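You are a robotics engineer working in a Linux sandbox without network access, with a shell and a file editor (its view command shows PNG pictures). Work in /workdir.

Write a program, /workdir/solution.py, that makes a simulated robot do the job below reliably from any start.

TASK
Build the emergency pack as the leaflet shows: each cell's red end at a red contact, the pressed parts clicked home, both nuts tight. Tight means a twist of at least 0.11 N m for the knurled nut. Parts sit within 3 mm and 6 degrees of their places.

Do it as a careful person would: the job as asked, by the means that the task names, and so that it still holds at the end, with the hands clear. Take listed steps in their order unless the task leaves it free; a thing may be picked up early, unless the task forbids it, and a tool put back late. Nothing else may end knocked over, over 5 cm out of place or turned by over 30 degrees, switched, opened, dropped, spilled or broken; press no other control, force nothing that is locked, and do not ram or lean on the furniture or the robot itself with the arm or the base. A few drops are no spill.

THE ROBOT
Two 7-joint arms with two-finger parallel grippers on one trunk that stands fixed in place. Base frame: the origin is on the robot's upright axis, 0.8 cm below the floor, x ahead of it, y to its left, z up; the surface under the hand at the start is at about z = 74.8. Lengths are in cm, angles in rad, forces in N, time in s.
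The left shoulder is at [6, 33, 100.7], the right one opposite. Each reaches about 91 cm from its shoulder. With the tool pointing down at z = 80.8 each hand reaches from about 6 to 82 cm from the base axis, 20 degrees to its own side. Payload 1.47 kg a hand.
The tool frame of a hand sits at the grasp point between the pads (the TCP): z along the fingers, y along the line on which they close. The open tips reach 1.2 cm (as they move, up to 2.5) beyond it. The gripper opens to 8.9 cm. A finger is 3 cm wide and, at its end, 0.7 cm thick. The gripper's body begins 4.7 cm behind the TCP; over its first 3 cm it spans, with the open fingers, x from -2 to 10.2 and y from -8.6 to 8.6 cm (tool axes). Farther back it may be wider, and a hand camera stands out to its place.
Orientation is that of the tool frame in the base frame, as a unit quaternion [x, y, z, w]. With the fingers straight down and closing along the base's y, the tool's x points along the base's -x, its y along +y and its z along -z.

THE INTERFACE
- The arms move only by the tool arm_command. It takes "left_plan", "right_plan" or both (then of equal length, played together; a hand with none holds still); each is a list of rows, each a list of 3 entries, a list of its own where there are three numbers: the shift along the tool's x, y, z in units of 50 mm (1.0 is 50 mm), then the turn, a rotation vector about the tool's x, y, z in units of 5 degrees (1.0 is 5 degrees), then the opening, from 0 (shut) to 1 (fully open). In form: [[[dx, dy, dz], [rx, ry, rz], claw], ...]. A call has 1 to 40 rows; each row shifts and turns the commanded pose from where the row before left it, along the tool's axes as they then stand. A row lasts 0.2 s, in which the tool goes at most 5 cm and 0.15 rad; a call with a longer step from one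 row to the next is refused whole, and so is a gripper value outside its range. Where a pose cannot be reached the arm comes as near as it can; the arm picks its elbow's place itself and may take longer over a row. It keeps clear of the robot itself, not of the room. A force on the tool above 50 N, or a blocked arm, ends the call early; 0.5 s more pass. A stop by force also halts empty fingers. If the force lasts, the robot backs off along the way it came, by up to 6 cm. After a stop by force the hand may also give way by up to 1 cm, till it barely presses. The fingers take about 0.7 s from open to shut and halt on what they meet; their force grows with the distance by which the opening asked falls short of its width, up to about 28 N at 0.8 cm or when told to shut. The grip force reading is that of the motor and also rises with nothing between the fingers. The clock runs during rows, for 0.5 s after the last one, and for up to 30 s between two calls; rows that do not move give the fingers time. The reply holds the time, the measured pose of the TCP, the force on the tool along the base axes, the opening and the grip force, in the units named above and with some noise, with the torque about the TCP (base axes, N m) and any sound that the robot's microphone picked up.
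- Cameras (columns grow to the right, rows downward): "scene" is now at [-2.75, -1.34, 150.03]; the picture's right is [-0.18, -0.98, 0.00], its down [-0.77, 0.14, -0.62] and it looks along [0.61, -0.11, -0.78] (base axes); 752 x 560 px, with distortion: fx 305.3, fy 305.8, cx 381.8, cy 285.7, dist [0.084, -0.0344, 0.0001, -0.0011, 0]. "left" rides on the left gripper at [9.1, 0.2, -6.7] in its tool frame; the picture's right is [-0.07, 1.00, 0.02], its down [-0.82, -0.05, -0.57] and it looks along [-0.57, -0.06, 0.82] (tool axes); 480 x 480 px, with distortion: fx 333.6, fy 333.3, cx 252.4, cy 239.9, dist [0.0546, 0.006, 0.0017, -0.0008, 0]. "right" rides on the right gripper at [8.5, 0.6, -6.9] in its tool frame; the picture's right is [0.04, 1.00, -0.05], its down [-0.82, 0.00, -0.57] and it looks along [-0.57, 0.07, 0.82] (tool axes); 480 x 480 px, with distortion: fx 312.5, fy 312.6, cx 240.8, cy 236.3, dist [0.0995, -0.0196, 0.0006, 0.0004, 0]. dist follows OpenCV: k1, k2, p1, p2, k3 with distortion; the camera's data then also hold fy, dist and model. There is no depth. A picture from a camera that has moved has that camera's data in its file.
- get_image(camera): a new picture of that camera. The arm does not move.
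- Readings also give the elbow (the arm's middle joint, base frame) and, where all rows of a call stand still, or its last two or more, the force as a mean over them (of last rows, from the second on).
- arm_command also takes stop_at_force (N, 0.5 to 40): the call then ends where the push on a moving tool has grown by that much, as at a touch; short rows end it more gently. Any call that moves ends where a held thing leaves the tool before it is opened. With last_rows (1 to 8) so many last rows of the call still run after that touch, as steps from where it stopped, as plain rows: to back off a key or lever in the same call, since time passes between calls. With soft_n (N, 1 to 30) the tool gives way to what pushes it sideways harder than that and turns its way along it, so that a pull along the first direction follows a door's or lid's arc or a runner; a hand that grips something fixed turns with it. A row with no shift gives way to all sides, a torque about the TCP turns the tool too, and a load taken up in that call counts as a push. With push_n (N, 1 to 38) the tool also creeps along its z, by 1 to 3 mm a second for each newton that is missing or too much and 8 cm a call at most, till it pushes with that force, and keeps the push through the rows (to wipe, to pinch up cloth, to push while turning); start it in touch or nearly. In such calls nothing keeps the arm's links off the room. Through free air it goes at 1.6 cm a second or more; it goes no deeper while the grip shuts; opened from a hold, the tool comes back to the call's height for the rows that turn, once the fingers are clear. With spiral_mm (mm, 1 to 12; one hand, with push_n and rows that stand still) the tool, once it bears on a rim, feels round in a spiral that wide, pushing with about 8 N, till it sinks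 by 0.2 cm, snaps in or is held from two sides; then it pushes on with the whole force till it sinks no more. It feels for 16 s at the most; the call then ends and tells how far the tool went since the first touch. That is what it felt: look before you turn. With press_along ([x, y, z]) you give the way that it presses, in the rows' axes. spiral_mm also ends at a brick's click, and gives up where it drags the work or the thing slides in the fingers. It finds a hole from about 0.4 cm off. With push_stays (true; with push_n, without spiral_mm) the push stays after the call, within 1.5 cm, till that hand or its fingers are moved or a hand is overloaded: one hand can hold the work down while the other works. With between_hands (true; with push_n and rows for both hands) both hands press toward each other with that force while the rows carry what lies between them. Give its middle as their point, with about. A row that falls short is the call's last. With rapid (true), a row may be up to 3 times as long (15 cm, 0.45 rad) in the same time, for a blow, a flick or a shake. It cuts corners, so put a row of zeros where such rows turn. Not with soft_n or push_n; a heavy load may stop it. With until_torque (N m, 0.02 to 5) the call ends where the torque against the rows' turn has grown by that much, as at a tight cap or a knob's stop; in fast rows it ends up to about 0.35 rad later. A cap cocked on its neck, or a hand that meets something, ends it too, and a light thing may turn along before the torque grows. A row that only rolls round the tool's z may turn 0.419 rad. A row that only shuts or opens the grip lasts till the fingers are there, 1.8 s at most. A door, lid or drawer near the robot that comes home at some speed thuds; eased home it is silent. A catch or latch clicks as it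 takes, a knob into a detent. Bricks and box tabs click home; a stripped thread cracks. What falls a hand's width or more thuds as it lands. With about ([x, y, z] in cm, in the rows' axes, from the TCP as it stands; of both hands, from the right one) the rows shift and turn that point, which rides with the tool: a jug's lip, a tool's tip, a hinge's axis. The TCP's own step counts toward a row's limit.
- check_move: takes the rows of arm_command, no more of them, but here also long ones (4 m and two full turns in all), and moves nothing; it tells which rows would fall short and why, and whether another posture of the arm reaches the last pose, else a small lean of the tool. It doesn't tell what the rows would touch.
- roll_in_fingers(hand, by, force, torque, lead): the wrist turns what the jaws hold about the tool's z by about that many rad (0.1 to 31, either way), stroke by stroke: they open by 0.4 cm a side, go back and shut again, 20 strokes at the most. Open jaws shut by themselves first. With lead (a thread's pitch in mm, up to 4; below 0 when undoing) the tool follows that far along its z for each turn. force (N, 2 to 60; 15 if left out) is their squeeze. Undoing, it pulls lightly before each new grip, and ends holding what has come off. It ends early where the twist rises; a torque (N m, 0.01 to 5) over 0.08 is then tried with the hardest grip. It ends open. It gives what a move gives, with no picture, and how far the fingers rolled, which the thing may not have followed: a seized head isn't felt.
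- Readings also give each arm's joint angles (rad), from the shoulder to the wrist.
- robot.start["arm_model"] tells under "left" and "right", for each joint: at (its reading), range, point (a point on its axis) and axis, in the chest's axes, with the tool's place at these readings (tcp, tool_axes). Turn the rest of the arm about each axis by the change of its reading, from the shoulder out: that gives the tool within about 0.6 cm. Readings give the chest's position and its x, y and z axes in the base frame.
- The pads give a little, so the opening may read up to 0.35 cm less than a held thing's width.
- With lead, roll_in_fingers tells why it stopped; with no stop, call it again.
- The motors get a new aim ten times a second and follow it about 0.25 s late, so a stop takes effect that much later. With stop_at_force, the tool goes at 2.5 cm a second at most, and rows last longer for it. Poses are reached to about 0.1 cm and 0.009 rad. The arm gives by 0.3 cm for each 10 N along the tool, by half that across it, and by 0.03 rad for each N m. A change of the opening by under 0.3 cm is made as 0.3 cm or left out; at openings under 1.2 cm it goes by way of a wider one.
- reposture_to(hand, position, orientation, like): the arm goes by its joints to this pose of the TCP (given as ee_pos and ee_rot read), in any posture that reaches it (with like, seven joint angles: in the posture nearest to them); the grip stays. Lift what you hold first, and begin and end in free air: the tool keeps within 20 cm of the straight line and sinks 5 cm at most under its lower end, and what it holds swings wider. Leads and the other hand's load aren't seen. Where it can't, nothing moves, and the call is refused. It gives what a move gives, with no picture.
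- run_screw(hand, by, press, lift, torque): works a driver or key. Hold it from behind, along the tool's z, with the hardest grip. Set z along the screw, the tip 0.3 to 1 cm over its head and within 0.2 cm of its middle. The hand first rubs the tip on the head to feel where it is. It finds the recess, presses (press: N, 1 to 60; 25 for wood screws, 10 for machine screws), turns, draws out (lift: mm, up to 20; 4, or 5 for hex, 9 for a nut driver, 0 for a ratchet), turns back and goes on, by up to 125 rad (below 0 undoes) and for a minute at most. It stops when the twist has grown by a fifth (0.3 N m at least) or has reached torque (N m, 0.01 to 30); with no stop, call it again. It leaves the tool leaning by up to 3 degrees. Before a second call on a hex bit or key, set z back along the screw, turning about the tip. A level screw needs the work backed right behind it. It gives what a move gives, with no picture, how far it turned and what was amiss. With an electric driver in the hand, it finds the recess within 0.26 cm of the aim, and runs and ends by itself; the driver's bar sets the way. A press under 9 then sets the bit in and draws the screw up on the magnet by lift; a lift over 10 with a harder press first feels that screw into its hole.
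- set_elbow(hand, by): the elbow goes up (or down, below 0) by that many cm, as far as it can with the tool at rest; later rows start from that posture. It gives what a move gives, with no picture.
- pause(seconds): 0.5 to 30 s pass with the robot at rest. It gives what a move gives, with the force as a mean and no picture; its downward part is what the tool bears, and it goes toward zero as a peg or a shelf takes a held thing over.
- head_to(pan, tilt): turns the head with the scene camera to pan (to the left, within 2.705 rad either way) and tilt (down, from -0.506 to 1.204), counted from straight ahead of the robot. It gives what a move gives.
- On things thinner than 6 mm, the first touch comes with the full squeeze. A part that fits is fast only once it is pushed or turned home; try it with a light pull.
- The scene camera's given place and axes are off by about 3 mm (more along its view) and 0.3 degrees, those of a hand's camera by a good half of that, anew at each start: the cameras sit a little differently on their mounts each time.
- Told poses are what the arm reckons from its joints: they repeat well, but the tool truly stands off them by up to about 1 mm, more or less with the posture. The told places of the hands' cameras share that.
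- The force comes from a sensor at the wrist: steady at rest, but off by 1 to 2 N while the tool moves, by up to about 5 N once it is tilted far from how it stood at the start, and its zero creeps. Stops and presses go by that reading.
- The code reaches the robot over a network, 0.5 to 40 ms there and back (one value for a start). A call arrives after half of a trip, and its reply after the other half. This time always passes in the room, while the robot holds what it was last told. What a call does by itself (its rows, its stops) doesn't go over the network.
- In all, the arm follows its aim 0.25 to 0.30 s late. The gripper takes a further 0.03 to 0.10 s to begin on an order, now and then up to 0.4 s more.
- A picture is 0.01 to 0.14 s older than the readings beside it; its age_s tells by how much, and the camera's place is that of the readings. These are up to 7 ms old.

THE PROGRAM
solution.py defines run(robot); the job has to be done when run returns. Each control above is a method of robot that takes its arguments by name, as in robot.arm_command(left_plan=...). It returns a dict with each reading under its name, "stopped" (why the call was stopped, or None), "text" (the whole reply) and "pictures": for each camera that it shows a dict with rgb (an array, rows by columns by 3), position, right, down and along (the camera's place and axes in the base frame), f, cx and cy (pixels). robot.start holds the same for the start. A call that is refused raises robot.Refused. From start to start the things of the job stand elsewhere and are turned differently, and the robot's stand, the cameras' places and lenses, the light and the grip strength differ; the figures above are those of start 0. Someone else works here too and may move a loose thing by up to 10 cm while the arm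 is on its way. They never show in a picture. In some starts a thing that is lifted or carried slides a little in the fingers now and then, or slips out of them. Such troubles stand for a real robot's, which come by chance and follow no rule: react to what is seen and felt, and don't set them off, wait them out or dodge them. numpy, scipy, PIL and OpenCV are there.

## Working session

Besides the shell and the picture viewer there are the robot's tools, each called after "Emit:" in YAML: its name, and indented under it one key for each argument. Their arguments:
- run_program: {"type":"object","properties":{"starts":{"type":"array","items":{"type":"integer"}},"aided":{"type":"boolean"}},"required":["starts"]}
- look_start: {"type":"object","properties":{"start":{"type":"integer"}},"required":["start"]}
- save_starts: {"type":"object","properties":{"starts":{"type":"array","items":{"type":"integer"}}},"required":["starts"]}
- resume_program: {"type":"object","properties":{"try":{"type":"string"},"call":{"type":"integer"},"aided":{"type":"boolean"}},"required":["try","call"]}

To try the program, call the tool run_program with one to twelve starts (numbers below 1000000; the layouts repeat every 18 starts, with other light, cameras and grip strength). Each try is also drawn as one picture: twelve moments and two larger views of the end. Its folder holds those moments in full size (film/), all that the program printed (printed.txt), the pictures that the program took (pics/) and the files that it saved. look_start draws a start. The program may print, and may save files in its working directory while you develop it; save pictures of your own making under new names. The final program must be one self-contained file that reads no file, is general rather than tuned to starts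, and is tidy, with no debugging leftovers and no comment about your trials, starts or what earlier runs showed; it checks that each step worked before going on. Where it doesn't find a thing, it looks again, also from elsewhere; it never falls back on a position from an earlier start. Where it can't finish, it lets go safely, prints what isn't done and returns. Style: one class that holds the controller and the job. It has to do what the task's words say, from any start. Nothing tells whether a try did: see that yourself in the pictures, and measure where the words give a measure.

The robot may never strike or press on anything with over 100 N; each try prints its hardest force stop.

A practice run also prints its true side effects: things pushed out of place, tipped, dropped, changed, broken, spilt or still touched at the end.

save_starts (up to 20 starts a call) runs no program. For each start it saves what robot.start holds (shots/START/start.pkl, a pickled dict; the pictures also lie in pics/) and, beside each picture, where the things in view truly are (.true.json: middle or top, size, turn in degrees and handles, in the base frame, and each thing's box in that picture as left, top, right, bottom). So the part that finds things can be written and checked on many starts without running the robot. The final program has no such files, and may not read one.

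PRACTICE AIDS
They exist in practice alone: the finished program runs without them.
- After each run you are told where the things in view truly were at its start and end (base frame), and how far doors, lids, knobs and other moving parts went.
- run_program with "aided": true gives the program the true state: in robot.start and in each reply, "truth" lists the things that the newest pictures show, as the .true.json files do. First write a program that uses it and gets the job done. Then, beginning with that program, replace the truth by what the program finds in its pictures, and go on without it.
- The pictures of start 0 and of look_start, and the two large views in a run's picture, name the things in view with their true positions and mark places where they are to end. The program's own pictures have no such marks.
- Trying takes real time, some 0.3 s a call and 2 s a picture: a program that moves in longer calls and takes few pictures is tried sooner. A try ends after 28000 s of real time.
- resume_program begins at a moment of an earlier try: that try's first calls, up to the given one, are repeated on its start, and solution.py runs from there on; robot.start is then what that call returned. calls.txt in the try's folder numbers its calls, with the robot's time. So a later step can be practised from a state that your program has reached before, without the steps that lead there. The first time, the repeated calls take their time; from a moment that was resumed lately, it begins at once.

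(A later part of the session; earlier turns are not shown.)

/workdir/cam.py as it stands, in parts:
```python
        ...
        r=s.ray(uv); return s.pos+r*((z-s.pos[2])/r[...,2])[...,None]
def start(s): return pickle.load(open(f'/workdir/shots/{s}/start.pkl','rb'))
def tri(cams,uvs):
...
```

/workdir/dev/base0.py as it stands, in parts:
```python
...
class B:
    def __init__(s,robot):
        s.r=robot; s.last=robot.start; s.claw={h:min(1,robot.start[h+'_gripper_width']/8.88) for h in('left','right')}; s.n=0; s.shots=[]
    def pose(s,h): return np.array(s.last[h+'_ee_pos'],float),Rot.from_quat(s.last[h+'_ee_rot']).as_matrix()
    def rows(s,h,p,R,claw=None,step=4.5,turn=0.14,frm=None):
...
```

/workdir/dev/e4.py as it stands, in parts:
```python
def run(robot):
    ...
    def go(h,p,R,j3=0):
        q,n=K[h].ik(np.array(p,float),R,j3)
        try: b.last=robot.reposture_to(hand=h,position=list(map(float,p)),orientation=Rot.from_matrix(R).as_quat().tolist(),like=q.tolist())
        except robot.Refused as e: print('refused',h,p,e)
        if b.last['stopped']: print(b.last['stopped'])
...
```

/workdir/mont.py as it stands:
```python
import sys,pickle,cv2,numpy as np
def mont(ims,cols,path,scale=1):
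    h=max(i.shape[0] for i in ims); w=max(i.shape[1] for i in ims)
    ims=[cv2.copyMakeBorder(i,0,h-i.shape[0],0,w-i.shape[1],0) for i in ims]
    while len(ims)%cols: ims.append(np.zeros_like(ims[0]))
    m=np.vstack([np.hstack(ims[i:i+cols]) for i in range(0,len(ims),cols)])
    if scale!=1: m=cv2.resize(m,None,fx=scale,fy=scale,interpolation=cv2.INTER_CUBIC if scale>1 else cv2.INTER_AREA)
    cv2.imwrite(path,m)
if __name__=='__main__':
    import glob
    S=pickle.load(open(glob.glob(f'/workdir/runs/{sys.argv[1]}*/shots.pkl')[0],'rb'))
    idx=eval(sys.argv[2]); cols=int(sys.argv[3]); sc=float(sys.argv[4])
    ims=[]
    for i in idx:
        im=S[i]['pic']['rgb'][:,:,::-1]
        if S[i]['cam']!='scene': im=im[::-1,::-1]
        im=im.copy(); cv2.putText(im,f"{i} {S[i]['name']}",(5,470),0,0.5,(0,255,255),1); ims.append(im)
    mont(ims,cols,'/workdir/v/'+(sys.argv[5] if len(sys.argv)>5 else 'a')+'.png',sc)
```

Emit:
run_program:
  starts: [0,1,2,3,4,5,6,7,8,9,10,11]
  aided: true

```text
start 0: the program ran to its end; ended at 26 s after 20 calls; force stops 0; side effects: none; picture: runs/007_start0/film.png
truly, at the start (base frame, cm): end cover middle [36.6, -40.0, 76.0], turned 171.0 degrees; end cover middle [49.8, 28.3, 76.0], turned -6.0 degrees; charger board middle [48.9, -27.2, 75.6], turned -105.0 degrees; plug-in fuse middle [64.1, -24.9, 75.3], turned 14.0 degrees; battery cell middle [64.0, 28.4, 76.2], turned 6.0 degrees; battery cell middle [75.6, 28.3, 75.7], turned 1.0 degrees; mains terminal middle [51.6, 17.6, 75.5], turned -76.0 degrees; lamp terminal middle [49.6, -6.0, 75.5], turned -167.0 degrees; long hood middle [70.7, 3.3, 76.6], turned 83.0 degrees; test button middle [57.7, -44.7, 75.4], turned -125.0 degrees; knurled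 nut middle [75.0, -37.0, 75.9], turned -26.0 degrees; knurled nut middle [49.1, -13.7, 75.9], turned 131.0 degrees; pack chassis middle [58.8, -6.9, 77.4], turned -91.0 degrees
truly, at the end (base frame, cm): end cover middle [36.6, -40.0, 76.0], turned 171.0 degrees; end cover middle [49.8, 28.3, 76.0], turned -6.0 degrees; charger board middle [48.9, -27.2, 75.6], turned -105.0 degrees; plug-in fuse middle [64.1, -24.9, 75.3], turned 14.0 degrees; battery cell middle [64.0, 28.4, 76.2], turned 6.0 degrees; battery cell middle [75.6, 28.3, 75.7], turned 1.0 degrees; mains terminal middle [51.6, 17.6, 75.5], turned -76.0 degrees; lamp terminal middle [49.6, -6.0, 75.5], turned -167.0 degrees; long hood middle [70.7, 3.3, 76.6], turned 83.0 degrees; test button middle [57.7, -44.7, 75.4], turned -125.0 degrees; knurled nut middle [75.0, -37.0, 75.9], turned -26.0 degrees; knurled nut middle [49.1, -13.7, 75.9], turned 131.0 degrees; pack chassis middle [58.8, -6.9, 77.4], turned -91.0 degrees; leaflet middle [90.4, -4.7, 88.0], turned -96.0 degrees
20.0404269695282

start 1: the program ran to its end; ended at 23 s after 20 calls; force stops 0; side effects: none; picture: runs/007_start1/film.png
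truly, at the start (base frame, cm): end cover middle [57.5, -24.3, 74.6], turned 59.0 degrees; end cover middle [69.1, -32.7, 74.6], turned 102.0 degrees; charger board middle [59.6, 31.1, 74.2], turned 153.0 degrees; plug-in fuse middle [65.9, 28.1, 73.9], turned -124.0 degrees; battery cell middle [69.2, 38.8, 74.8], turned -67.0 degrees; battery cell middle [90.7, 31.2, 74.3], turned 33.0 degrees; mains terminal middle [75.4, -13.9, 74.1], turned -123.0 degrees; lamp terminal middle [75.7, -5.0, 74.1], turned 99.0 degrees; long hood middle [73.7, 12.4, 75.2], turned -94.0 degrees; test button middle [52.4, 3.0, 74.0], turned 132.0 degrees; knurled nut middle [35.6, -14.4, 74.5], turned -132.0 degrees; knurled nut middle [72.3, -21.3, 74.5], turned -176.0 degrees; pack chassis middle [62.9, 4.0, 76.0], turned -95.0 degrees
truly, at the end (base frame, cm): end cover middle [57.5, -24.3, 74.6], turned 59.0 degrees; end cover middle [69.1, -32.7, 74.6], turned 102.0 degrees; charger board middle [59.6, 31.1, 74.2], turned 153.0 degrees; plug-in fuse middle [65.9, 28.1, 73.9], turned -124.0 degrees; battery cell middle [69.2, 38.8, 74.8], turned -67.0 degrees; battery cell middle [90.7, 31.2, 74.3], turned 33.0 degrees; mains terminal middle [75.4, -13.9, 74.1], turned -123.0 degrees; lamp terminal middle [75.7, -5.0, 74.1], turned 99.0 degrees; long hood middle [73.7, 12.4, 75.2], turned -94.0 degrees; test button middle [52.4, 3.0, 74.0], turned 132.0 degrees; knurled nut middle [35.6, -14.4, 74.5], turned -132.0 degrees; knurled nut middle [72.3, -21.3, 74.5], turned -176.0 degrees; pack chassis middle [62.9, 4.0, 76.0], turned -95.0 degrees; leaflet middle [92.9, 1.6, 86.7], turned -101.0 degrees
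19.275940418243408

start 2: the program ran to its end; ended at 25 s after 20 calls; force stops 0; side effects: none; picture: runs/007_start2/film.png
truly, at the start (base frame, cm): end cover middle [45.8, -31.8, 75.4], turned 88.0 degrees; end cover middle [50.6, -8.8, 75.4], turned 122.0 degrees; charger board middle [45.3, 33.3, 75.1], turned 166.0 degrees; plug-in fuse middle [73.3, 26.1, 74.7], turned -128.0 degrees; battery cell middle [68.7, 33.3, 75.1], turned 68.0 degrees; battery cell middle [75.2, 34.4, 75.1], turned -112.0 degrees; mains terminal middle [88.2, 36.7, 75.0], turned -34.0 degrees; lamp terminal middle [72.6, -8.6, 75.0], turned 21.0 degrees; long hood middle [70.9, 8.3, 76.1], turned -78.0 degrees; test button middle [46.6, 5.0, 74.8], turned 120.0 degrees; knurled nut middle [52.3, 12.6, 75.3], turned -38.0 degrees; knurled nut middle [66.2, -13.7, 75.3], turned -26.0 degrees; pack chassis middle [61.4, 9.7, 76.8], turned -91.0 degrees
truly, at the end (base frame, cm): end cover middle [45.8, -31.8, 75.4], turned 88.0 degrees; end cover middle [50.6, -8.8, 75.4], turned 122.0 degrees; charger board middle [45.3, 33.3, 75.1], turned 166.0 degrees; plug-in fuse middle [73.3, 26.1, 74.7], turned -128.0 degrees; battery cell middle [68.7, 33.3, 75.1], turned 68.0 degrees; battery cell middle [75.2, 34.4, 75.1], turned -112.0 degrees; mains terminal middle [88.2, 36.7, 75.0], turned -34.0 degrees; lamp terminal middle [72.6, -8.6, 75.0], turned 21.0 degrees; long hood middle [70.9, 8.3, 76.1], turned -78.0 degrees; test button middle [46.6, 5.0, 74.8], turned 120.0 degrees; knurled nut middle [52.3, 12.6, 75.3], turned -38.0 degrees; knurled nut middle [66.2, -13.7, 75.3], turned -26.0 degrees; pack chassis middle [61.4, 9.7, 76.8], turned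 -91.0 degrees; leaflet middle [89.0, 9.5, 87.5], turned -90.0 degrees
19.88772225379944

start 3: the program ran to its end; ended at 24 s after 20 calls; force stops 0; side effects: none; picture: runs/007_start3/film.png
truly, at the start (base frame, cm): end cover middle [57.7, -9.6, 74.9], turned 48.0 degrees; end cover middle [54.6, 7.8, 74.9], turned 87.0 degrees; charger board middle [82.6, 31.9, 74.5], turned -89.0 degrees; plug-in fuse middle [71.9, 36.3, 74.2], turned -152.0 degrees; battery cell middle [66.7, 34.0, 74.6], turned -176.0 degrees; battery cell middle [88.2, 41.0, 74.6], turned 49.0 degrees; mains terminal middle [70.8, -24.2, 74.4], turned -28.0 degrees; lamp terminal middle [66.0, 54.9, 74.4], turned -44.0 degrees; long hood middle [56.3, 26.5, 75.5], turned -82.0 degrees; test button middle [68.4, -12.7, 74.3], turned -26.0 degrees; knurled nut middle [79.9, 7.4, 74.8], turned 90.0 degrees; knurled nut middle [74.5, -14.5, 74.8], turned 107.0 degrees; pack chassis middle [67.3, 11.7, 76.3], turned -84.0 degrees
truly, at the end (base frame, cm): end cover middle [57.7, -9.6, 74.9], turned 48.0 degrees; end cover middle [54.6, 7.8, 74.9], turned 87.0 degrees; charger board middle [82.6, 31.9, 74.5], turned -89.0 degrees; plug-in fuse middle [71.9, 36.3, 74.2], turned -152.0 degrees; battery cell middle [66.7, 34.0, 74.6], turned -176.0 degrees; battery cell middle [88.2, 41.0, 74.6], turned 49.0 degrees; mains terminal middle [70.8, -24.2, 74.4], turned -28.0 degrees; lamp terminal middle [66.0, 54.9, 74.4], turned -44.0 degrees; long hood middle [56.3, 26.5, 75.5], turned -82.0 degrees; test button middle [68.4, -12.7, 74.3], turned -26.0 degrees; knurled nut middle [79.9, 7.4, 74.8], turned 90.0 degrees; knurled nut middle [74.5, -14.5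, 74.8], turned 107.0 degrees; pack chassis middle [67.3, 11.7, 76.3], turned -84.0 degrees; leaflet middle [97.2, 6.6, 86.9], turned -89.0 degrees
18.683210134506226

start 4: the program ran to its end; ended at 22 s after 20 calls; force stops 0; side effects: none; picture: runs/007_start4/film.png
truly, at the start (base frame, cm): end cover middle [46.2, 4.3, 74.7], turned -88.0 degrees; end cover middle [66.6, 21.7, 74.7], turned 35.0 degrees; charger board middle [60.8, 33.4, 74.7], turned 167.0 degrees; plug-in fuse middle [47.7, 16.7, 74.0], turned -76.0 degrees; battery cell middle [68.1, -31.8, 74.4], turned 132.0 degrees; battery cell middle [74.0, 46.6, 74.5], turned 172.0 degrees; mains terminal middle [75.1, -16.7, 74.3], turned 43.0 degrees; lamp terminal middle [66.6, -13.9, 74.3], turned 35.0 degrees; long hood middle [75.2, 1.8, 75.4], turned 95.0 degrees; test button middle [73.8, 18.2, 74.1], turned 148.0 degrees; knurled nut middle [47.9, -18.1, 74.6], turned 70.0 degrees; knurled nut middle [64.8, -26.5, 74.6], turned -110.0 degrees; pack chassis middle [60.7, -1.7, 76.1], turned -90.0 degrees
truly, at the end (base frame, cm): end cover middle [46.2, 4.3, 74.7], turned -88.0 degrees; end cover middle [66.6, 21.7, 74.7], turned 35.0 degrees; charger board middle [60.8, 33.4, 74.7], turned 167.0 degrees; plug-in fuse middle [47.7, 16.7, 74.0], turned -76.0 degrees; battery cell middle [68.1, -31.8, 74.4], turned 132.0 degrees; battery cell middle [74.0, 46.6, 74.5], turned 172.0 degrees; mains terminal middle [75.1, -16.7, 74.3], turned 43.0 degrees; lamp terminal middle [66.6, -13.9, 74.3], turned 35.0 degrees; long hood middle [75.2, 1.8, 75.4], turned 95.0 degrees; test button middle [73.8, 18.2, 74.1], turned 148.0 degrees; knurled nut middle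 [47.9, -18.1, 74.6], turned 70.0 degrees; knurled nut middle [64.8, -26.5, 74.6], turned -110.0 degrees; pack chassis middle [60.7, -1.7, 76.1], turned -90.0 degrees; leaflet middle [91.9, -0.7, 86.8], turned -86.0 degrees
18.20699906349182

start 5: the program ran to its end; ended at 27 s after 20 calls; force stops 0; side effects: none; picture: runs/007_start5/film.png
truly, at the start (base frame, cm): end cover middle [48.4, -21.6, 75.9], turned -95.0 degrees; end cover middle [61.1, -43.3, 75.9], turned -126.0 degrees; charger board middle [46.9, 16.3, 75.5], turned 136.0 degrees; plug-in fuse middle [66.9, -31.6, 75.2], turned 36.0 degrees; battery cell middle [54.4, 24.7, 75.5], turned -142.0 degrees; battery cell middle [64.2, 22.4, 75.5], turned 118.0 degrees; mains terminal middle [74.8, 20.4, 75.4], turned 84.0 degrees; lamp terminal middle [82.0, -32.9, 75.4], turned -63.0 degrees; long hood middle [69.7, 1.2, 76.5], turned -92.0 degrees; test button middle [80.0, 14.2, 75.3], turned -79.0 degrees; knurled nut middle [75.1, -13.1, 75.8], turned 59.0 degrees; knurled nut middle [71.7, -27.7, 75.8], turned -6.0 degrees; pack chassis middle [62.2, -4.4, 77.3], turned -95.0 degrees
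truly, at the end (base frame, cm): end cover middle [48.4, -21.6, 75.9], turned -95.0 degrees; end cover middle [61.1, -43.3, 75.9], turned -126.0 degrees; charger board middle [46.9, 16.3, 75.5], turned 136.0 degrees; plug-in fuse middle [66.9, -31.6, 75.2], turned 36.0 degrees; battery cell middle [54.4, 24.7, 75.5], turned -142.0 degrees; battery cell middle [64.2, 22.4, 75.5], turned 118.0 degrees; mains terminal middle [74.8, 20.4, 75.4], turned 84.0 degrees; lamp terminal middle [82.0, -32.9, 75.4], turned -63.0 degrees; long hood middle [69.7, 1.2, 76.5], turned -92.0 degrees; test button middle [80.0, 14.2, 75.3], turned -79.0 degrees; knurled nut middle [75.1, -13.1, 75.8], turned 59.0 degrees; knurled nut middle [71.7, -27.7, 75.8], turned -6.0 degrees; pack chassis middle [62.2, -4.4, 77.3], turned -95.0 degrees; leaflet middle [93.8, -5.4, 87.9], turned -92.0 degrees
21.799747705459595

start 6: the program ran to its end; ended at 25 s after 20 calls; force stops 0; side effects: none; picture: runs/007_start6/film.png
truly, at the start (base frame, cm): end cover middle [52.0, -8.8, 76.0], turned 78.0 degrees; end cover middle [74.7, -3.9, 76.0], turned 171.0 degrees; charger board middle [46.4, 23.2, 75.6], turned 29.0 degrees; plug-in fuse middle [60.9, 52.6, 75.3], turned -97.0 degrees; battery cell middle [75.4, 50.7, 75.7], turned 43.0 degrees; battery cell middle [67.5, 31.0, 75.7], turned -57.0 degrees; mains terminal middle [85.1, 39.8, 75.6], turned -75.0 degrees; lamp terminal middle [47.2, -0.8, 75.6], turned -89.0 degrees; long hood middle [75.6, 14.2, 76.7], turned -86.0 degrees; test button middle [48.5, -26.8, 75.4], turned 48.0 degrees; knurled nut middle [71.2, -17.8, 75.9], turned -174.0 degrees; knurled nut middle [72.9, -24.1, 75.9],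 turned 45.0 degrees; pack chassis middle [63.3, 4.9, 77.4], turned -87.0 degrees
truly, at the end (base frame, cm): end cover middle [52.0, -8.8, 76.0], turned 78.0 degrees; end cover middle [74.7, -3.9, 76.0], turned 171.0 degrees; charger board middle [46.4, 23.2, 75.6], turned 29.0 degrees; plug-in fuse middle [60.9, 52.6, 75.3], turned -97.0 degrees; battery cell middle [75.4, 50.7, 75.7], turned 43.0 degrees; battery cell middle [67.5, 31.0, 75.7], turned -57.0 degrees; mains terminal middle [85.1, 39.8, 75.6], turned -75.0 degrees; lamp terminal middle [47.2, -0.8, 75.6], turned -89.0 degrees; long hood middle [75.6, 14.2, 76.7], turned -86.0 degrees; test button middle [48.5, -26.8, 75.4], turned 48.0 degrees; knurled nut middle [71.2, -17.8, 75.9], turned -174.0 degrees; knurled nut middle [72.9, -24.1, 75.9], turned 45.0 degrees; pack chassis middle [63.3, 4.9, 77.4], turned -87.0 degrees; leaflet middle [91.2, 12.6, 88.1], turned -88.0 degrees
20.50321912765503

start 7: the program ran to its end; ended at 23 s after 20 calls; force stops 0; side effects: none; picture: runs/007_start7/film.png
truly, at the start (base frame, cm): end cover middle [56.3, 33.6, 76.0], turned -51.0 degrees; end cover middle [62.8, -36.3, 76.0], turned -118.0 degrees; charger board middle [73.2, -29.6, 75.6], turned 33.0 degrees; plug-in fuse middle [42.2, -31.0, 75.3], turned -62.0 degrees; battery cell middle [53.2, 20.6, 75.7], turned 46.0 degrees; battery cell middle [68.5, 32.9, 76.2], turned 92.0 degrees; mains terminal middle [73.6, -17.8, 75.6], turned -1.0 degrees; lamp terminal middle [43.1, 16.9, 75.6], turned 117.0 degrees; long hood middle [70.4, 9.0, 76.7], turned 93.0 degrees; test button middle [43.9, -15.5, 75.4], turned 167.0 degrees; knurled nut middle [69.5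, 24.2, 75.9], turned -125.0 degrees; knurled nut middle [71.4, -9.6, 75.9], turned 55.0 degrees; pack chassis middle [60.6, -2.0, 77.4], turned -88.0 degrees
truly, at the end (base frame, cm): end cover middle [56.3, 33.6, 76.0], turned -51.0 degrees; end cover middle [62.8, -36.3, 76.0], turned -118.0 degrees; charger board middle [73.2, -29.6, 75.6], turned 33.0 degrees; plug-in fuse middle [42.2, -31.0, 75.3], turned -62.0 degrees; battery cell middle [53.2, 20.6, 75.7], turned 46.0 degrees; battery cell middle [68.5, 32.9, 76.2], turned 92.0 degrees; mains terminal middle [73.6, -17.8, 75.6], turned -1.0 degrees; lamp terminal middle [43.1, 16.9, 75.6], turned 117.0 degrees; long hood middle [70.4, 9.0, 76.7], turned 93.0 degrees; test button middle [43.9, -15.5, 75.4], turned 167.0 degrees; knurled nut middle [69.5, 24.2, 75.9], turned -125.0 degrees; knurled nut middle [71.4, -9.6, 75.9], turned 55.0 degrees; pack chassis middle [60.6, -2.0, 77.4], turned -88.0 degrees; leaflet middle [90.3, -6.6, 88.1], turned -78.0 degrees
18.43864130973816

start 8: the program ran to its end; ended at 24 s after 20 calls; force stops 0; side effects: none; picture: runs/007_start8/film.png
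truly, at the start (base frame, cm): end cover middle [51.5, -19.0, 74.7], turned -68.0 degrees; end cover middle [65.1, -41.5, 74.7], turned -48.0 degrees; charger board middle [52.0, 12.8, 74.3], turned 120.0 degrees; plug-in fuse middle [70.4, 38.0, 74.0], turned 86.0 degrees; battery cell middle [64.6, 26.4, 74.4], turned -72.0 degrees; battery cell middle [84.6, 30.0, 74.4], turned -80.0 degrees; mains terminal middle [55.9, 31.5, 74.3], turned 92.0 degrees; lamp terminal middle [67.9, -32.6, 74.3], turned -176.0 degrees; long hood middle [73.8, 7.2, 75.4], turned -81.0 degrees; test button middle [76.5, -10.9, 74.1], turned -101.0 degrees; knurled nut middle [73.9, -14.8, 74.6], turned 123.0 degrees; knurled nut middle [69.9, -29.1, 74.6], turned 36.0 degrees; pack chassis middle [64.2, -2.7, 76.1], turned -92.0 degrees
truly, at the end (base frame, cm): end cover middle [51.5, -19.0, 74.7], turned -68.0 degrees; end cover middle [65.1, -41.5, 74.7], turned -48.0 degrees; charger board middle [52.0, 12.8, 74.3], turned 120.0 degrees; plug-in fuse middle [70.4, 38.0, 74.0], turned 86.0 degrees; battery cell middle [64.6, 26.4, 74.4], turned -72.0 degrees; battery cell middle [84.6, 30.0, 74.4], turned -80.0 degrees; mains terminal middle [55.9, 31.5, 74.3], turned 92.0 degrees; lamp terminal middle [67.9, -32.6, 74.3], turned -176.0 degrees; long hood middle [73.8, 7.2, 75.4], turned -81.0 degrees; test button middle [76.5, -10.9, 74.1], turned -101.0 degrees; knurled nut middle [73.9, -14.8, 74.6], turned 123.0 degrees; knurled nut middle [69.9, -29.1, 74.6], turned 36.0 degrees; pack chassis middle [64.2, -2.7, 76.1], turned -92.0 degrees; leaflet middle [94.9, -11.2, 86.8], turned -98.0 degrees
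18.76628017425537

start 9: the program ran to its end; ended at 25 s after 20 calls; force stops 0; side effects: none; picture: runs/007_start9/film.png
truly, at the start (base frame, cm): end cover middle [76.6, -26.6, 75.3], turned -83.0 degrees; end cover middle [48.4, 28.6, 75.3], turned 77.0 degrees; charger board middle [48.0, 0.8, 74.9], turned 145.0 degrees; plug-in fuse middle [77.7, -9.5, 74.6], turned 51.0 degrees; battery cell middle [48.9, 38.7, 75.0], turned 153.0 degrees; battery cell middle [70.4, 58.8, 75.0], turned -172.0 degrees; mains terminal middle [69.2, -11.6, 74.8], turned -29.0 degrees; lamp terminal middle [78.0, 16.4, 74.8], turned 68.0 degrees; long hood middle [47.6, 9.5, 75.9], turned 38.0 degrees; test button middle [53.7, 33.0, 74.7], turned -81.0 degrees; knurled nut middle [55.5, -22.1, 75.2], turned -163.0 degrees; knurled nut middle [69.4, -21.8, 75.2], turned -179.0 degrees; pack chassis middle [64.2, 10.5, 76.7], turned -90.0 degrees
truly, at the end (base frame, cm): end cover middle [76.6, -26.6, 75.3], turned -83.0 degrees; end cover middle [48.4, 28.6, 75.3], turned 77.0 degrees; charger board middle [48.0, 0.8, 74.9], turned 145.0 degrees; plug-in fuse middle [77.7, -9.5, 74.6], turned 51.0 degrees; battery cell middle [48.9, 38.7, 75.0], turned 153.0 degrees; battery cell middle [70.4, 58.8, 75.0], turned -172.0 degrees; mains terminal middle [69.2, -11.6, 74.8], turned -29.0 degrees; lamp terminal middle [78.0, 16.4, 74.8], turned 68.0 degrees; long hood middle [47.6, 9.5, 75.9], turned 38.0 degrees; test button middle [53.7, 33.0, 74.7], turned -81.0 degrees; knurled nut middle [55.5, -22.1, 75.2], turned -163.0 degrees; knurled nut middle [69.4, -21.8, 75.2], turned -179.0 degrees; pack chassis middle [64.2, 10.5, 76.7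], turned -90.0 degrees; leaflet middle [93.8, 3.1, 87.3], turned -85.0 degrees
19.684855937957764

start 10: the program ran to its end; ended at 23 s after 20 calls; force stops 0; side effects: none; picture: runs/007_start10/film.png
truly, at the start (base frame, cm): end cover middle [61.1, -18.7, 74.8], turned 95.0 degrees; end cover middle [67.5, 26.4, 74.8], turned 95.0 degrees; charger board middle [68.3, -17.0, 74.5], turned 12.0 degrees; plug-in fuse middle [74.7, -29.7, 74.1], turned -52.0 degrees; battery cell middle [68.0, 51.4, 74.5], turned -148.0 degrees; mains terminal middle [47.8, 18.3, 74.4], turned -10.0 degrees; lamp terminal middle [76.7, -18.6, 74.4], turned -36.0 degrees; long hood middle [73.3, 8.6, 75.5], turned -88.0 degrees; test button middle [56.3, 35.5, 74.2], turned -171.0 degrees; knurled nut middle [79.9, -6.9, 74.7], turned -77.0 degrees; knurled nut middle [65.8, -33.2, 74.7], turned 9.0 degrees; pack chassis middle [61.9, 5.2, 76.2], turned -84.0 degrees
truly, at the end (base frame, cm): end cover middle [61.1, -18.7, 74.8], turned 95.0 degrees; end cover middle [67.5, 26.4, 74.8], turned 95.0 degrees; charger board middle [68.3, -17.0, 74.5], turned 12.0 degrees; plug-in fuse middle [74.7, -29.7, 74.1], turned -52.0 degrees; battery cell middle [68.0, 51.4, 74.5], turned -148.0 degrees; battery cell middle [81.1, 45.0, 74.5], turned -126.0 degrees; mains terminal middle [47.8, 18.3, 74.4], turned -10.0 degrees; lamp terminal middle [76.7, -18.6, 74.4], turned -36.0 degrees; long hood middle [73.3, 8.6, 75.5], turned -88.0 degrees; test button middle [56.3, 35.5, 74.2], turned -171.0 degrees; knurled nut middle [79.9, -6.9, 74.7], turned -77.0 degrees; knurled nut middle [65.8, -33.2, 74.7], turned 9.0 degrees; pack chassis middle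 [61.9, 5.2, 76.2], turned -84.0 degrees; leaflet middle [90.8, 8.2, 86.9], turned -83.0 degrees
19.034295558929443

start 11: the program ran to its end; ended at 30 s after 20 calls; force stops 0; side effects: none; picture: runs/007_start11/film.png
truly, at the start (base frame, cm): end cover middle [60.8, -21.3, 75.8], turned -114.0 degrees; end cover middle [62.1, -36.4, 75.8], turned -123.0 degrees; charger board middle [70.7, 28.0, 75.4], turned -47.0 degrees; plug-in fuse middle [71.0, -18.5, 75.1], turned -129.0 degrees; battery cell middle [51.2, 46.6, 75.5], turned 4.0 degrees; battery cell middle [67.5, 33.8, 75.5], turned 176.0 degrees; mains terminal middle [91.8, -18.8, 75.4], turned 164.0 degrees; lamp terminal middle [60.9, 27.1, 75.4], turned -49.0 degrees; long hood middle [72.3, 9.5, 76.5], turned -83.0 degrees; test button middle [49.2, 31.1, 75.2], turned 18.0 degrees; knurled nut middle [76.9, -28.6, 75.7], turned 122.0 degrees; knurled nut middle [73.7, -12.2, 75.7], turned -20.0 degrees; dusting brush middle [56.0, 81.6, 79.2], turned -85.0 degrees; spray pump middle [59.9, 88.5, 80.4], turned -85.0 degrees; polish bottle middle [37.0, 86.4, 79.1], turned -85.0 degrees
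truly, at the end (base frame, cm): end cover middle [60.8, -21.3, 75.8], turned -114.0 degrees; end cover middle [62.1, -36.4, 75.8], turned -123.0 degrees; charger board middle [70.7, 28.0, 75.4], turned -47.0 degrees; plug-in fuse middle [71.0, -18.5, 75.1], turned -129.0 degrees; battery cell middle [51.2, 46.6, 75.5], turned 4.0 degrees; battery cell middle [67.5, 33.8, 75.5], turned 176.0 degrees; mains terminal middle [91.8, -18.8, 75.4], turned 164.0 degrees; lamp terminal middle [60.9, 27.1, 75.4], turned -49.0 degrees; long hood middle [72.3, 9.5, 76.5], turned -83.0 degrees; test button middle [49.2, 31.1, 75.2], turned 18.0 degrees; knurled nut middle [76.9, -28.6, 75.7], turned 122.0 degrees; knurled nut middle [73.7, -12.2, 75.7], turned -20.0 degrees; pack chassis middle [65.7, 4.2, 77.2], turned -85.0 degrees; leaflet middle [91.7, 6.7, 87.9], turned -84.0 degrees
23.037999391555786
```

```bash
cd /workdir; ls runs; df -h /workdir; du -sh runs
```

```text
002_start1
003_start1
005_start1
006_start1
007_start0
007_start1
007_start10
007_start11
007_start2
007_start3
007_start4
007_start5
007_start6
007_start7
007_start8
007_start9
Filesystem      Size  Used Avail Use% Mounted on
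/dev/vda        252G  1.7G   80G   3% /
234M	runs
```

```bash
cd /workdir; python3 mont.py 007_start3 "[5,8,2,4,7,1,3,6,0]" 3 0.9
```

```text
(no output)
```

View /workdir/v/a.png

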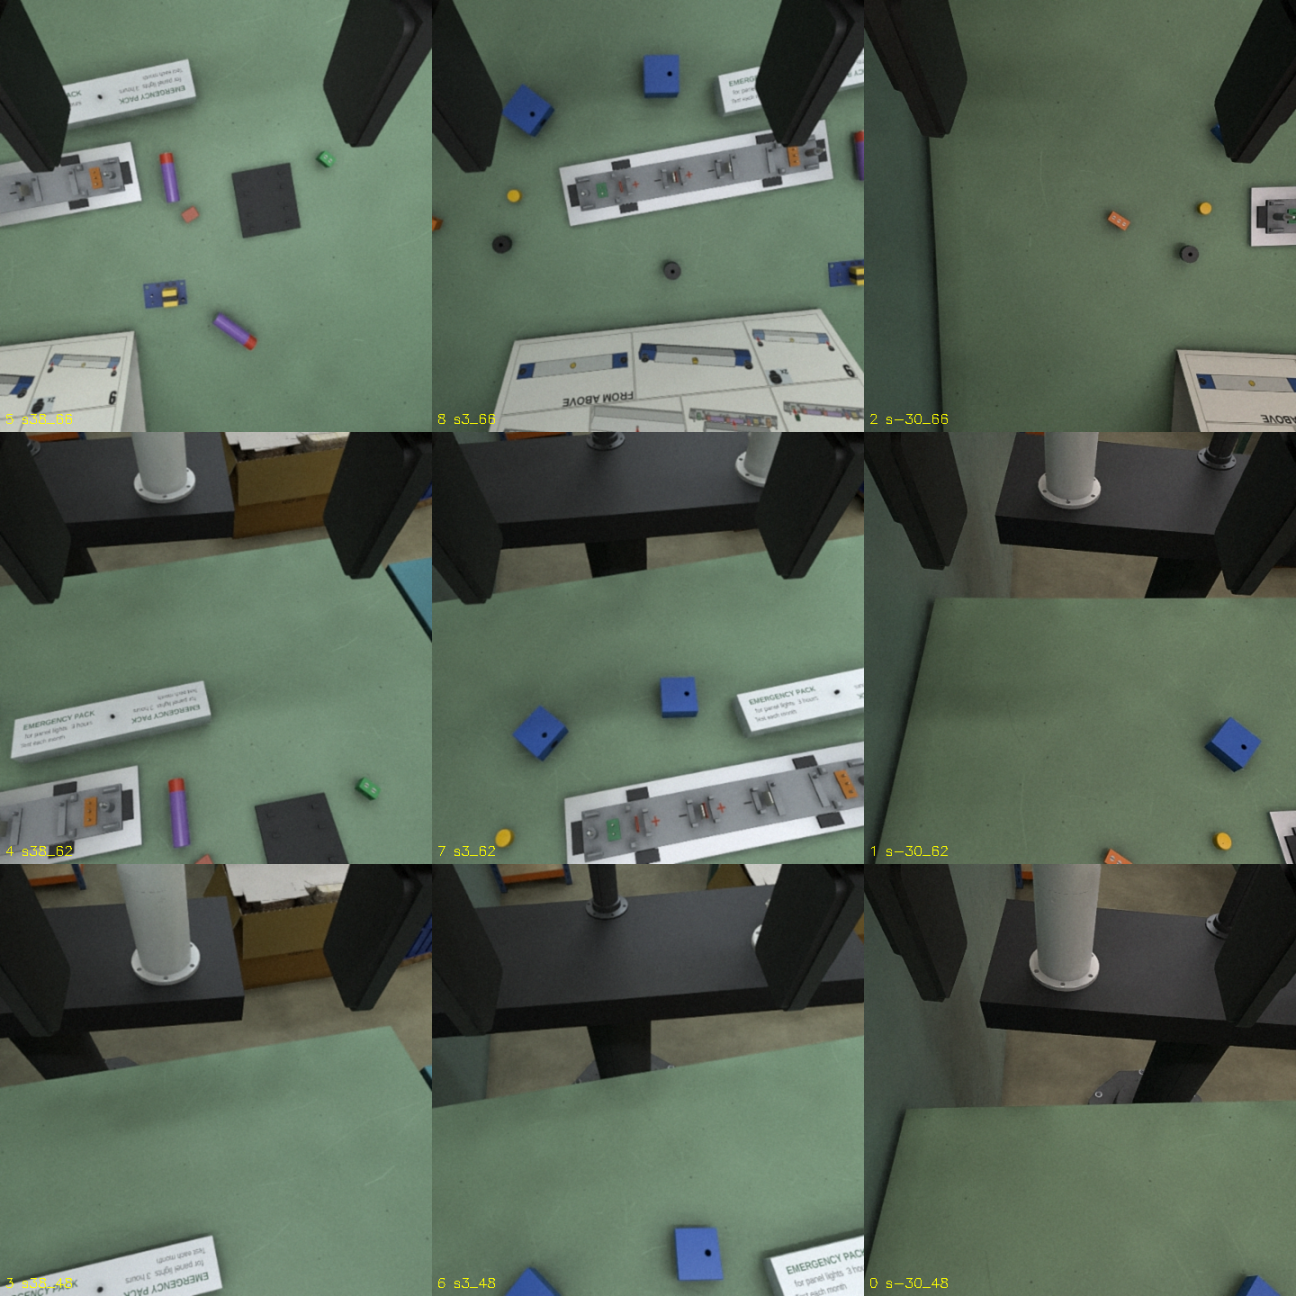

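```bash
cd /workdir; cat > vis.py <<'E'
import numpy as np, cv2, pickle, glob
from types import SimpleNamespace as NS
from scipy.spatial.transform import Rotation as Rot
from mont import mont
rad=np.radians
def rotation(v): return cv2.Rodrigues(np.asarray(v,float))[0]
def frame(p=(0,0,0),R=None):
    T=np.eye(4); T[:3,3]=p
    if R is not None: T[:3,:3]=R
    return T
def turn(ax,deg): return frame(R=rotation(np.eye(3)['xyz'.index(ax)]*rad(deg)))
def shift(x=0,y=0,z=0): return frame((x,y,z))
def carry(T,P): return np.asarray(P,float)@T[:3,:3].T+T[:3,3]
inv=np.linalg.inv
def box(x0,x1,y0,y1,z0,z1):
    xy=[(x0,y0),(x1,y0),(x1,y1),(x0,y1)]
    return np.array([[(x,y,z) for x,y in xy] for z in (z0,z1)],float)
def rod(x,y,r,z0,z1,r1=None,n=32):
    a=np.arange(n)*2*np.pi/n
    return np.array([np.c_[x+q*np.cos(a),y+q*np.sin(a),0*a+z] for q,z in ((r,z0),(r1 or r,z1))])
def build(solids,gap=0.2):
    planes=[];first=[];rows=[]
    for k,(lo,hi) in enumerate(solids):
        n=len(lo); mid=(lo.mean(0)+hi.mean(0))/2; nx=np.roll(lo,-1,0)
        cap=np.cross(lo[1]-lo[0],lo[2]-lo[1])
        N=np.r_[np.cross(nx-lo,hi-lo),[cap,cap]]; N/=np.linalg.norm(N,axis=1)[:,None]
        on=np.r_[lo,[lo[0],hi[0]]]; N*=np.sign(((on-mid)*N).sum(1))[:,None]
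        first.append(sum(map(len,planes))); planes.append(np.c_[N,-(N*on).sum(1)])
        for i in range(n):
            j=(i+1)%n
            for a,b,f,g,sharp in ((lo[i],lo[j],i,n,1),(hi[i],hi[j],i,n+1,1),(lo[j],hi[j],i,j,n<8)):
                L=np.linalg.norm(b-a); m=max(1,int(L/gap))
                for t in (np.arange(m)+.5)/m: rows.append(np.r_[a+t*(b-a),(b-a)/m,N[f],N[g],sharp,k])
    r=np.array(rows)
    return NS(solids=solids,planes=np.concatenate(planes),first=first,P=r[:,:3],D=r[:,3:6],A=r[:,6:9],B=r[:,9:12],sharp=r[:,12]>0,own=r[:,13].astype(int))
def hidden(m,P,eye,grow=-0.005):
    a=P@m.planes[:,:3].T+m.planes[:,3]-grow; b=m.planes[:,:3]@eye+m.planes[:,3]-grow
    t=a/(a-b+1e-12)
    enter=np.maximum.reduceat(np.where(a>0,np.where(b>0,2,t),0),m.first,axis=1)
    leave=np.minimum.reduceat(np.where((a<=0)&(b>0),t,1),m.first,axis=1)
    return (enter<leave).any(1)
def tipdepth(w): return 2.5-5.5+np.sqrt(5.5**2-((w-1.9)/2)**2)
def view(p,read=None,h=None):
    u,_,v=np.linalg.svd(np.array([p['right'],p['down'],p['along']],float).T)
    V=NS(rgb=p['rgb'],img=cv2.GaussianBlur(p['rgb'].astype(np.float32),(0,0),0.6),T=frame(p['position'],u@v),f=np.array([p['f'],p['fy']]),c=np.array([p['cx'],p['cy']]),dist=np.array(p['dist'],float),hand=h)
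    V.T0=V.T.copy()
    if read and h+'_ee_pos' in read: V.tool=frame(read[h+'_ee_pos'],Rot.from_quat(read[h+'_ee_rot']).as_matrix()); V.w=read[h+'_gripper_width']
    return V
def project(V,P):
    q=(np.asarray(P,float)-V.T[:3,3])@V.T[:3,:3]; n=np.clip(q[...,:2]/np.maximum(q[...,2:],0.1),-1.2,1.2); x,y=n[...,0],n[...,1]; r=x*x+y*y
    k1,k2,p1,p2,k3=V.dist; s=1+r*(k1+r*(k2+r*k3))
    return np.stack([x*s+2*p1*x*y+p2*(r+2*x*x),y*s+p1*(r+2*y*y)+2*p2*x*y],-1)*V.f+V.c
def ray(V,uv):
    K=np.array([[V.f[0],0,V.c[0]],[0,V.f[1],V.c[1]],[0,0,1]])
    n=cv2.undistortPoints(np.asarray(uv,float).reshape(-1,1,2),K,V.dist).reshape(-1,2); return np.c_[n,np.ones(len(n))]@V.T[:3,:3].T
def at(V,uv,z):
    r=ray(V,uv); return V.T[:3,3]+r*((z-V.T[2,3])/r[:,2:])
def sample(img,uv):
    uv=uv.astype(np.float32); return cv2.remap(img,uv[...,0],uv[...,1],cv2.INTER_LINEAR,borderMode=cv2.BORDER_REPLICATE)
def visible(m,T,V):
    eye=carry(inv(T),V.T[:3,3]); d=eye-m.P; a=(d*m.A).sum(1)>0; b=(d*m.B).sum(1)>0
    i=np.flatnonzero((a!=b)|(a&m.sharp)); i=i[~hidden(m,m.P[i],eye)]
    uv=project(V,carry(T,m.P[i])); return i[((uv>4)&(uv<475)).all(1)]
def search(V,P,D,reach):
    uv=project(V,P); t=project(V,P+D/2)-project(V,P-D/2); L=np.linalg.norm(t,axis=1)+1e-9; n=t[:,::-1]*[1,-1]/L[:,None]
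    s=np.arange(-reach-1,reach+1.1,0.5); g=uv[:,None]+s[:,None]*n[:,None]
    pr=sum(sample(V.img,g+k*t[:,None]/3) for k in (-1,0,1))/3
    e=np.linalg.norm(pr[:,2:]-pr[:,:-2],axis=2); lo,c,hi=e[:,:-2],e[:,1:-1],e[:,2:]; s=s[2:-2]
    sc=np.where((c>=lo)&(c>hi),np.sqrt(c)/(1+(s/reach*1.2)**2),0); k=sc.argmax(1); i=np.arange(len(P))
    off=s[k]+0.25*(hi-lo)[i,k]/np.maximum((2*c-lo-hi)[i,k],1e-3)*(sc[i,k]>0); st=c[i,k]*(sc[i,k]>0)
    G=np.stack([((project(V,P+d*0.01)-uv)*n).sum(1)/0.01 for d in np.eye(3)],1)
    return NS(uv=uv,n=n,off=off,st=st,L=L,G=G,w=np.minimum(L,6)/6*np.clip((st-2)/6,0,1))
def overlay(V,items,sc=3,crop=None):
    im=cv2.resize((255*(V.rgb[:,:,::-1]/255)**0.75).astype(np.uint8),None,fx=sc,fy=sc,interpolation=cv2.INTER_CUBIC)
    for m,T in items:
        i=visible(m,T,V)
        for u in project(V,carry(T,m.P[i])): cv2.circle(im,tuple(np.round(((u+.5)*sc-.5)*16).astype(int)),12,(0,255,255),-1,cv2.LINE_AA,4)
    return im
def load(run): return pickle.load(open(glob.glob(f'/workdir/runs/{run}*/shots.pkl')[0],'rb'))
def start(s): return pickle.load(open(f'/workdir/shots/{s}/start.pkl','rb'))
E
cat > /tmp/f.py <<'E'
import sys; sys.path.insert(0,'/workdir')
from vis import *
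def fingers(w):
    t=tipdepth(w); a=[box(-1.5,1.5,w/2,w/2+0.6,t-4,t),box(-0.8,0.8,w/2+.6,w/2+1.3,t-4,t-0.6)]
    return build(a+[x*[1,-1,1] for x in a])
C=[]
for s in range(36):
    d=start(s)
    for h in('left','right'):
        V=view(d['pictures'][h],d,h); C.append(np.r_[(inv(V.tool)@V.T)[:3,3],(inv(V.tool)@V.T)[:3,2],V.f[0],V.c])
C=np.array(C); print(C.min(0).round(2),C.max(0).round(2))
S=load('006'); ims=[]
for i in (2,5):
    V=view(S[i]['pic'],S[i]['read'],'right'); ims.append(overlay(V,[(fingers(V.w),V.tool)])[690:])
mont(ims,1,'v/a.png')
E
python3 /tmp/f.py
```

```text
[ 8.150e+00 -6.500e-01 -7.050e+00 -5.900e-01 -7.000e-02  8.100e-01
  3.013e+02  2.283e+02  2.256e+02] [ 9.380e+00  7.500e-01 -6.360e+00 -4.400e-01  7.000e-02  9.000e-01
  3.908e+02  2.544e+02  2.544e+02]
```

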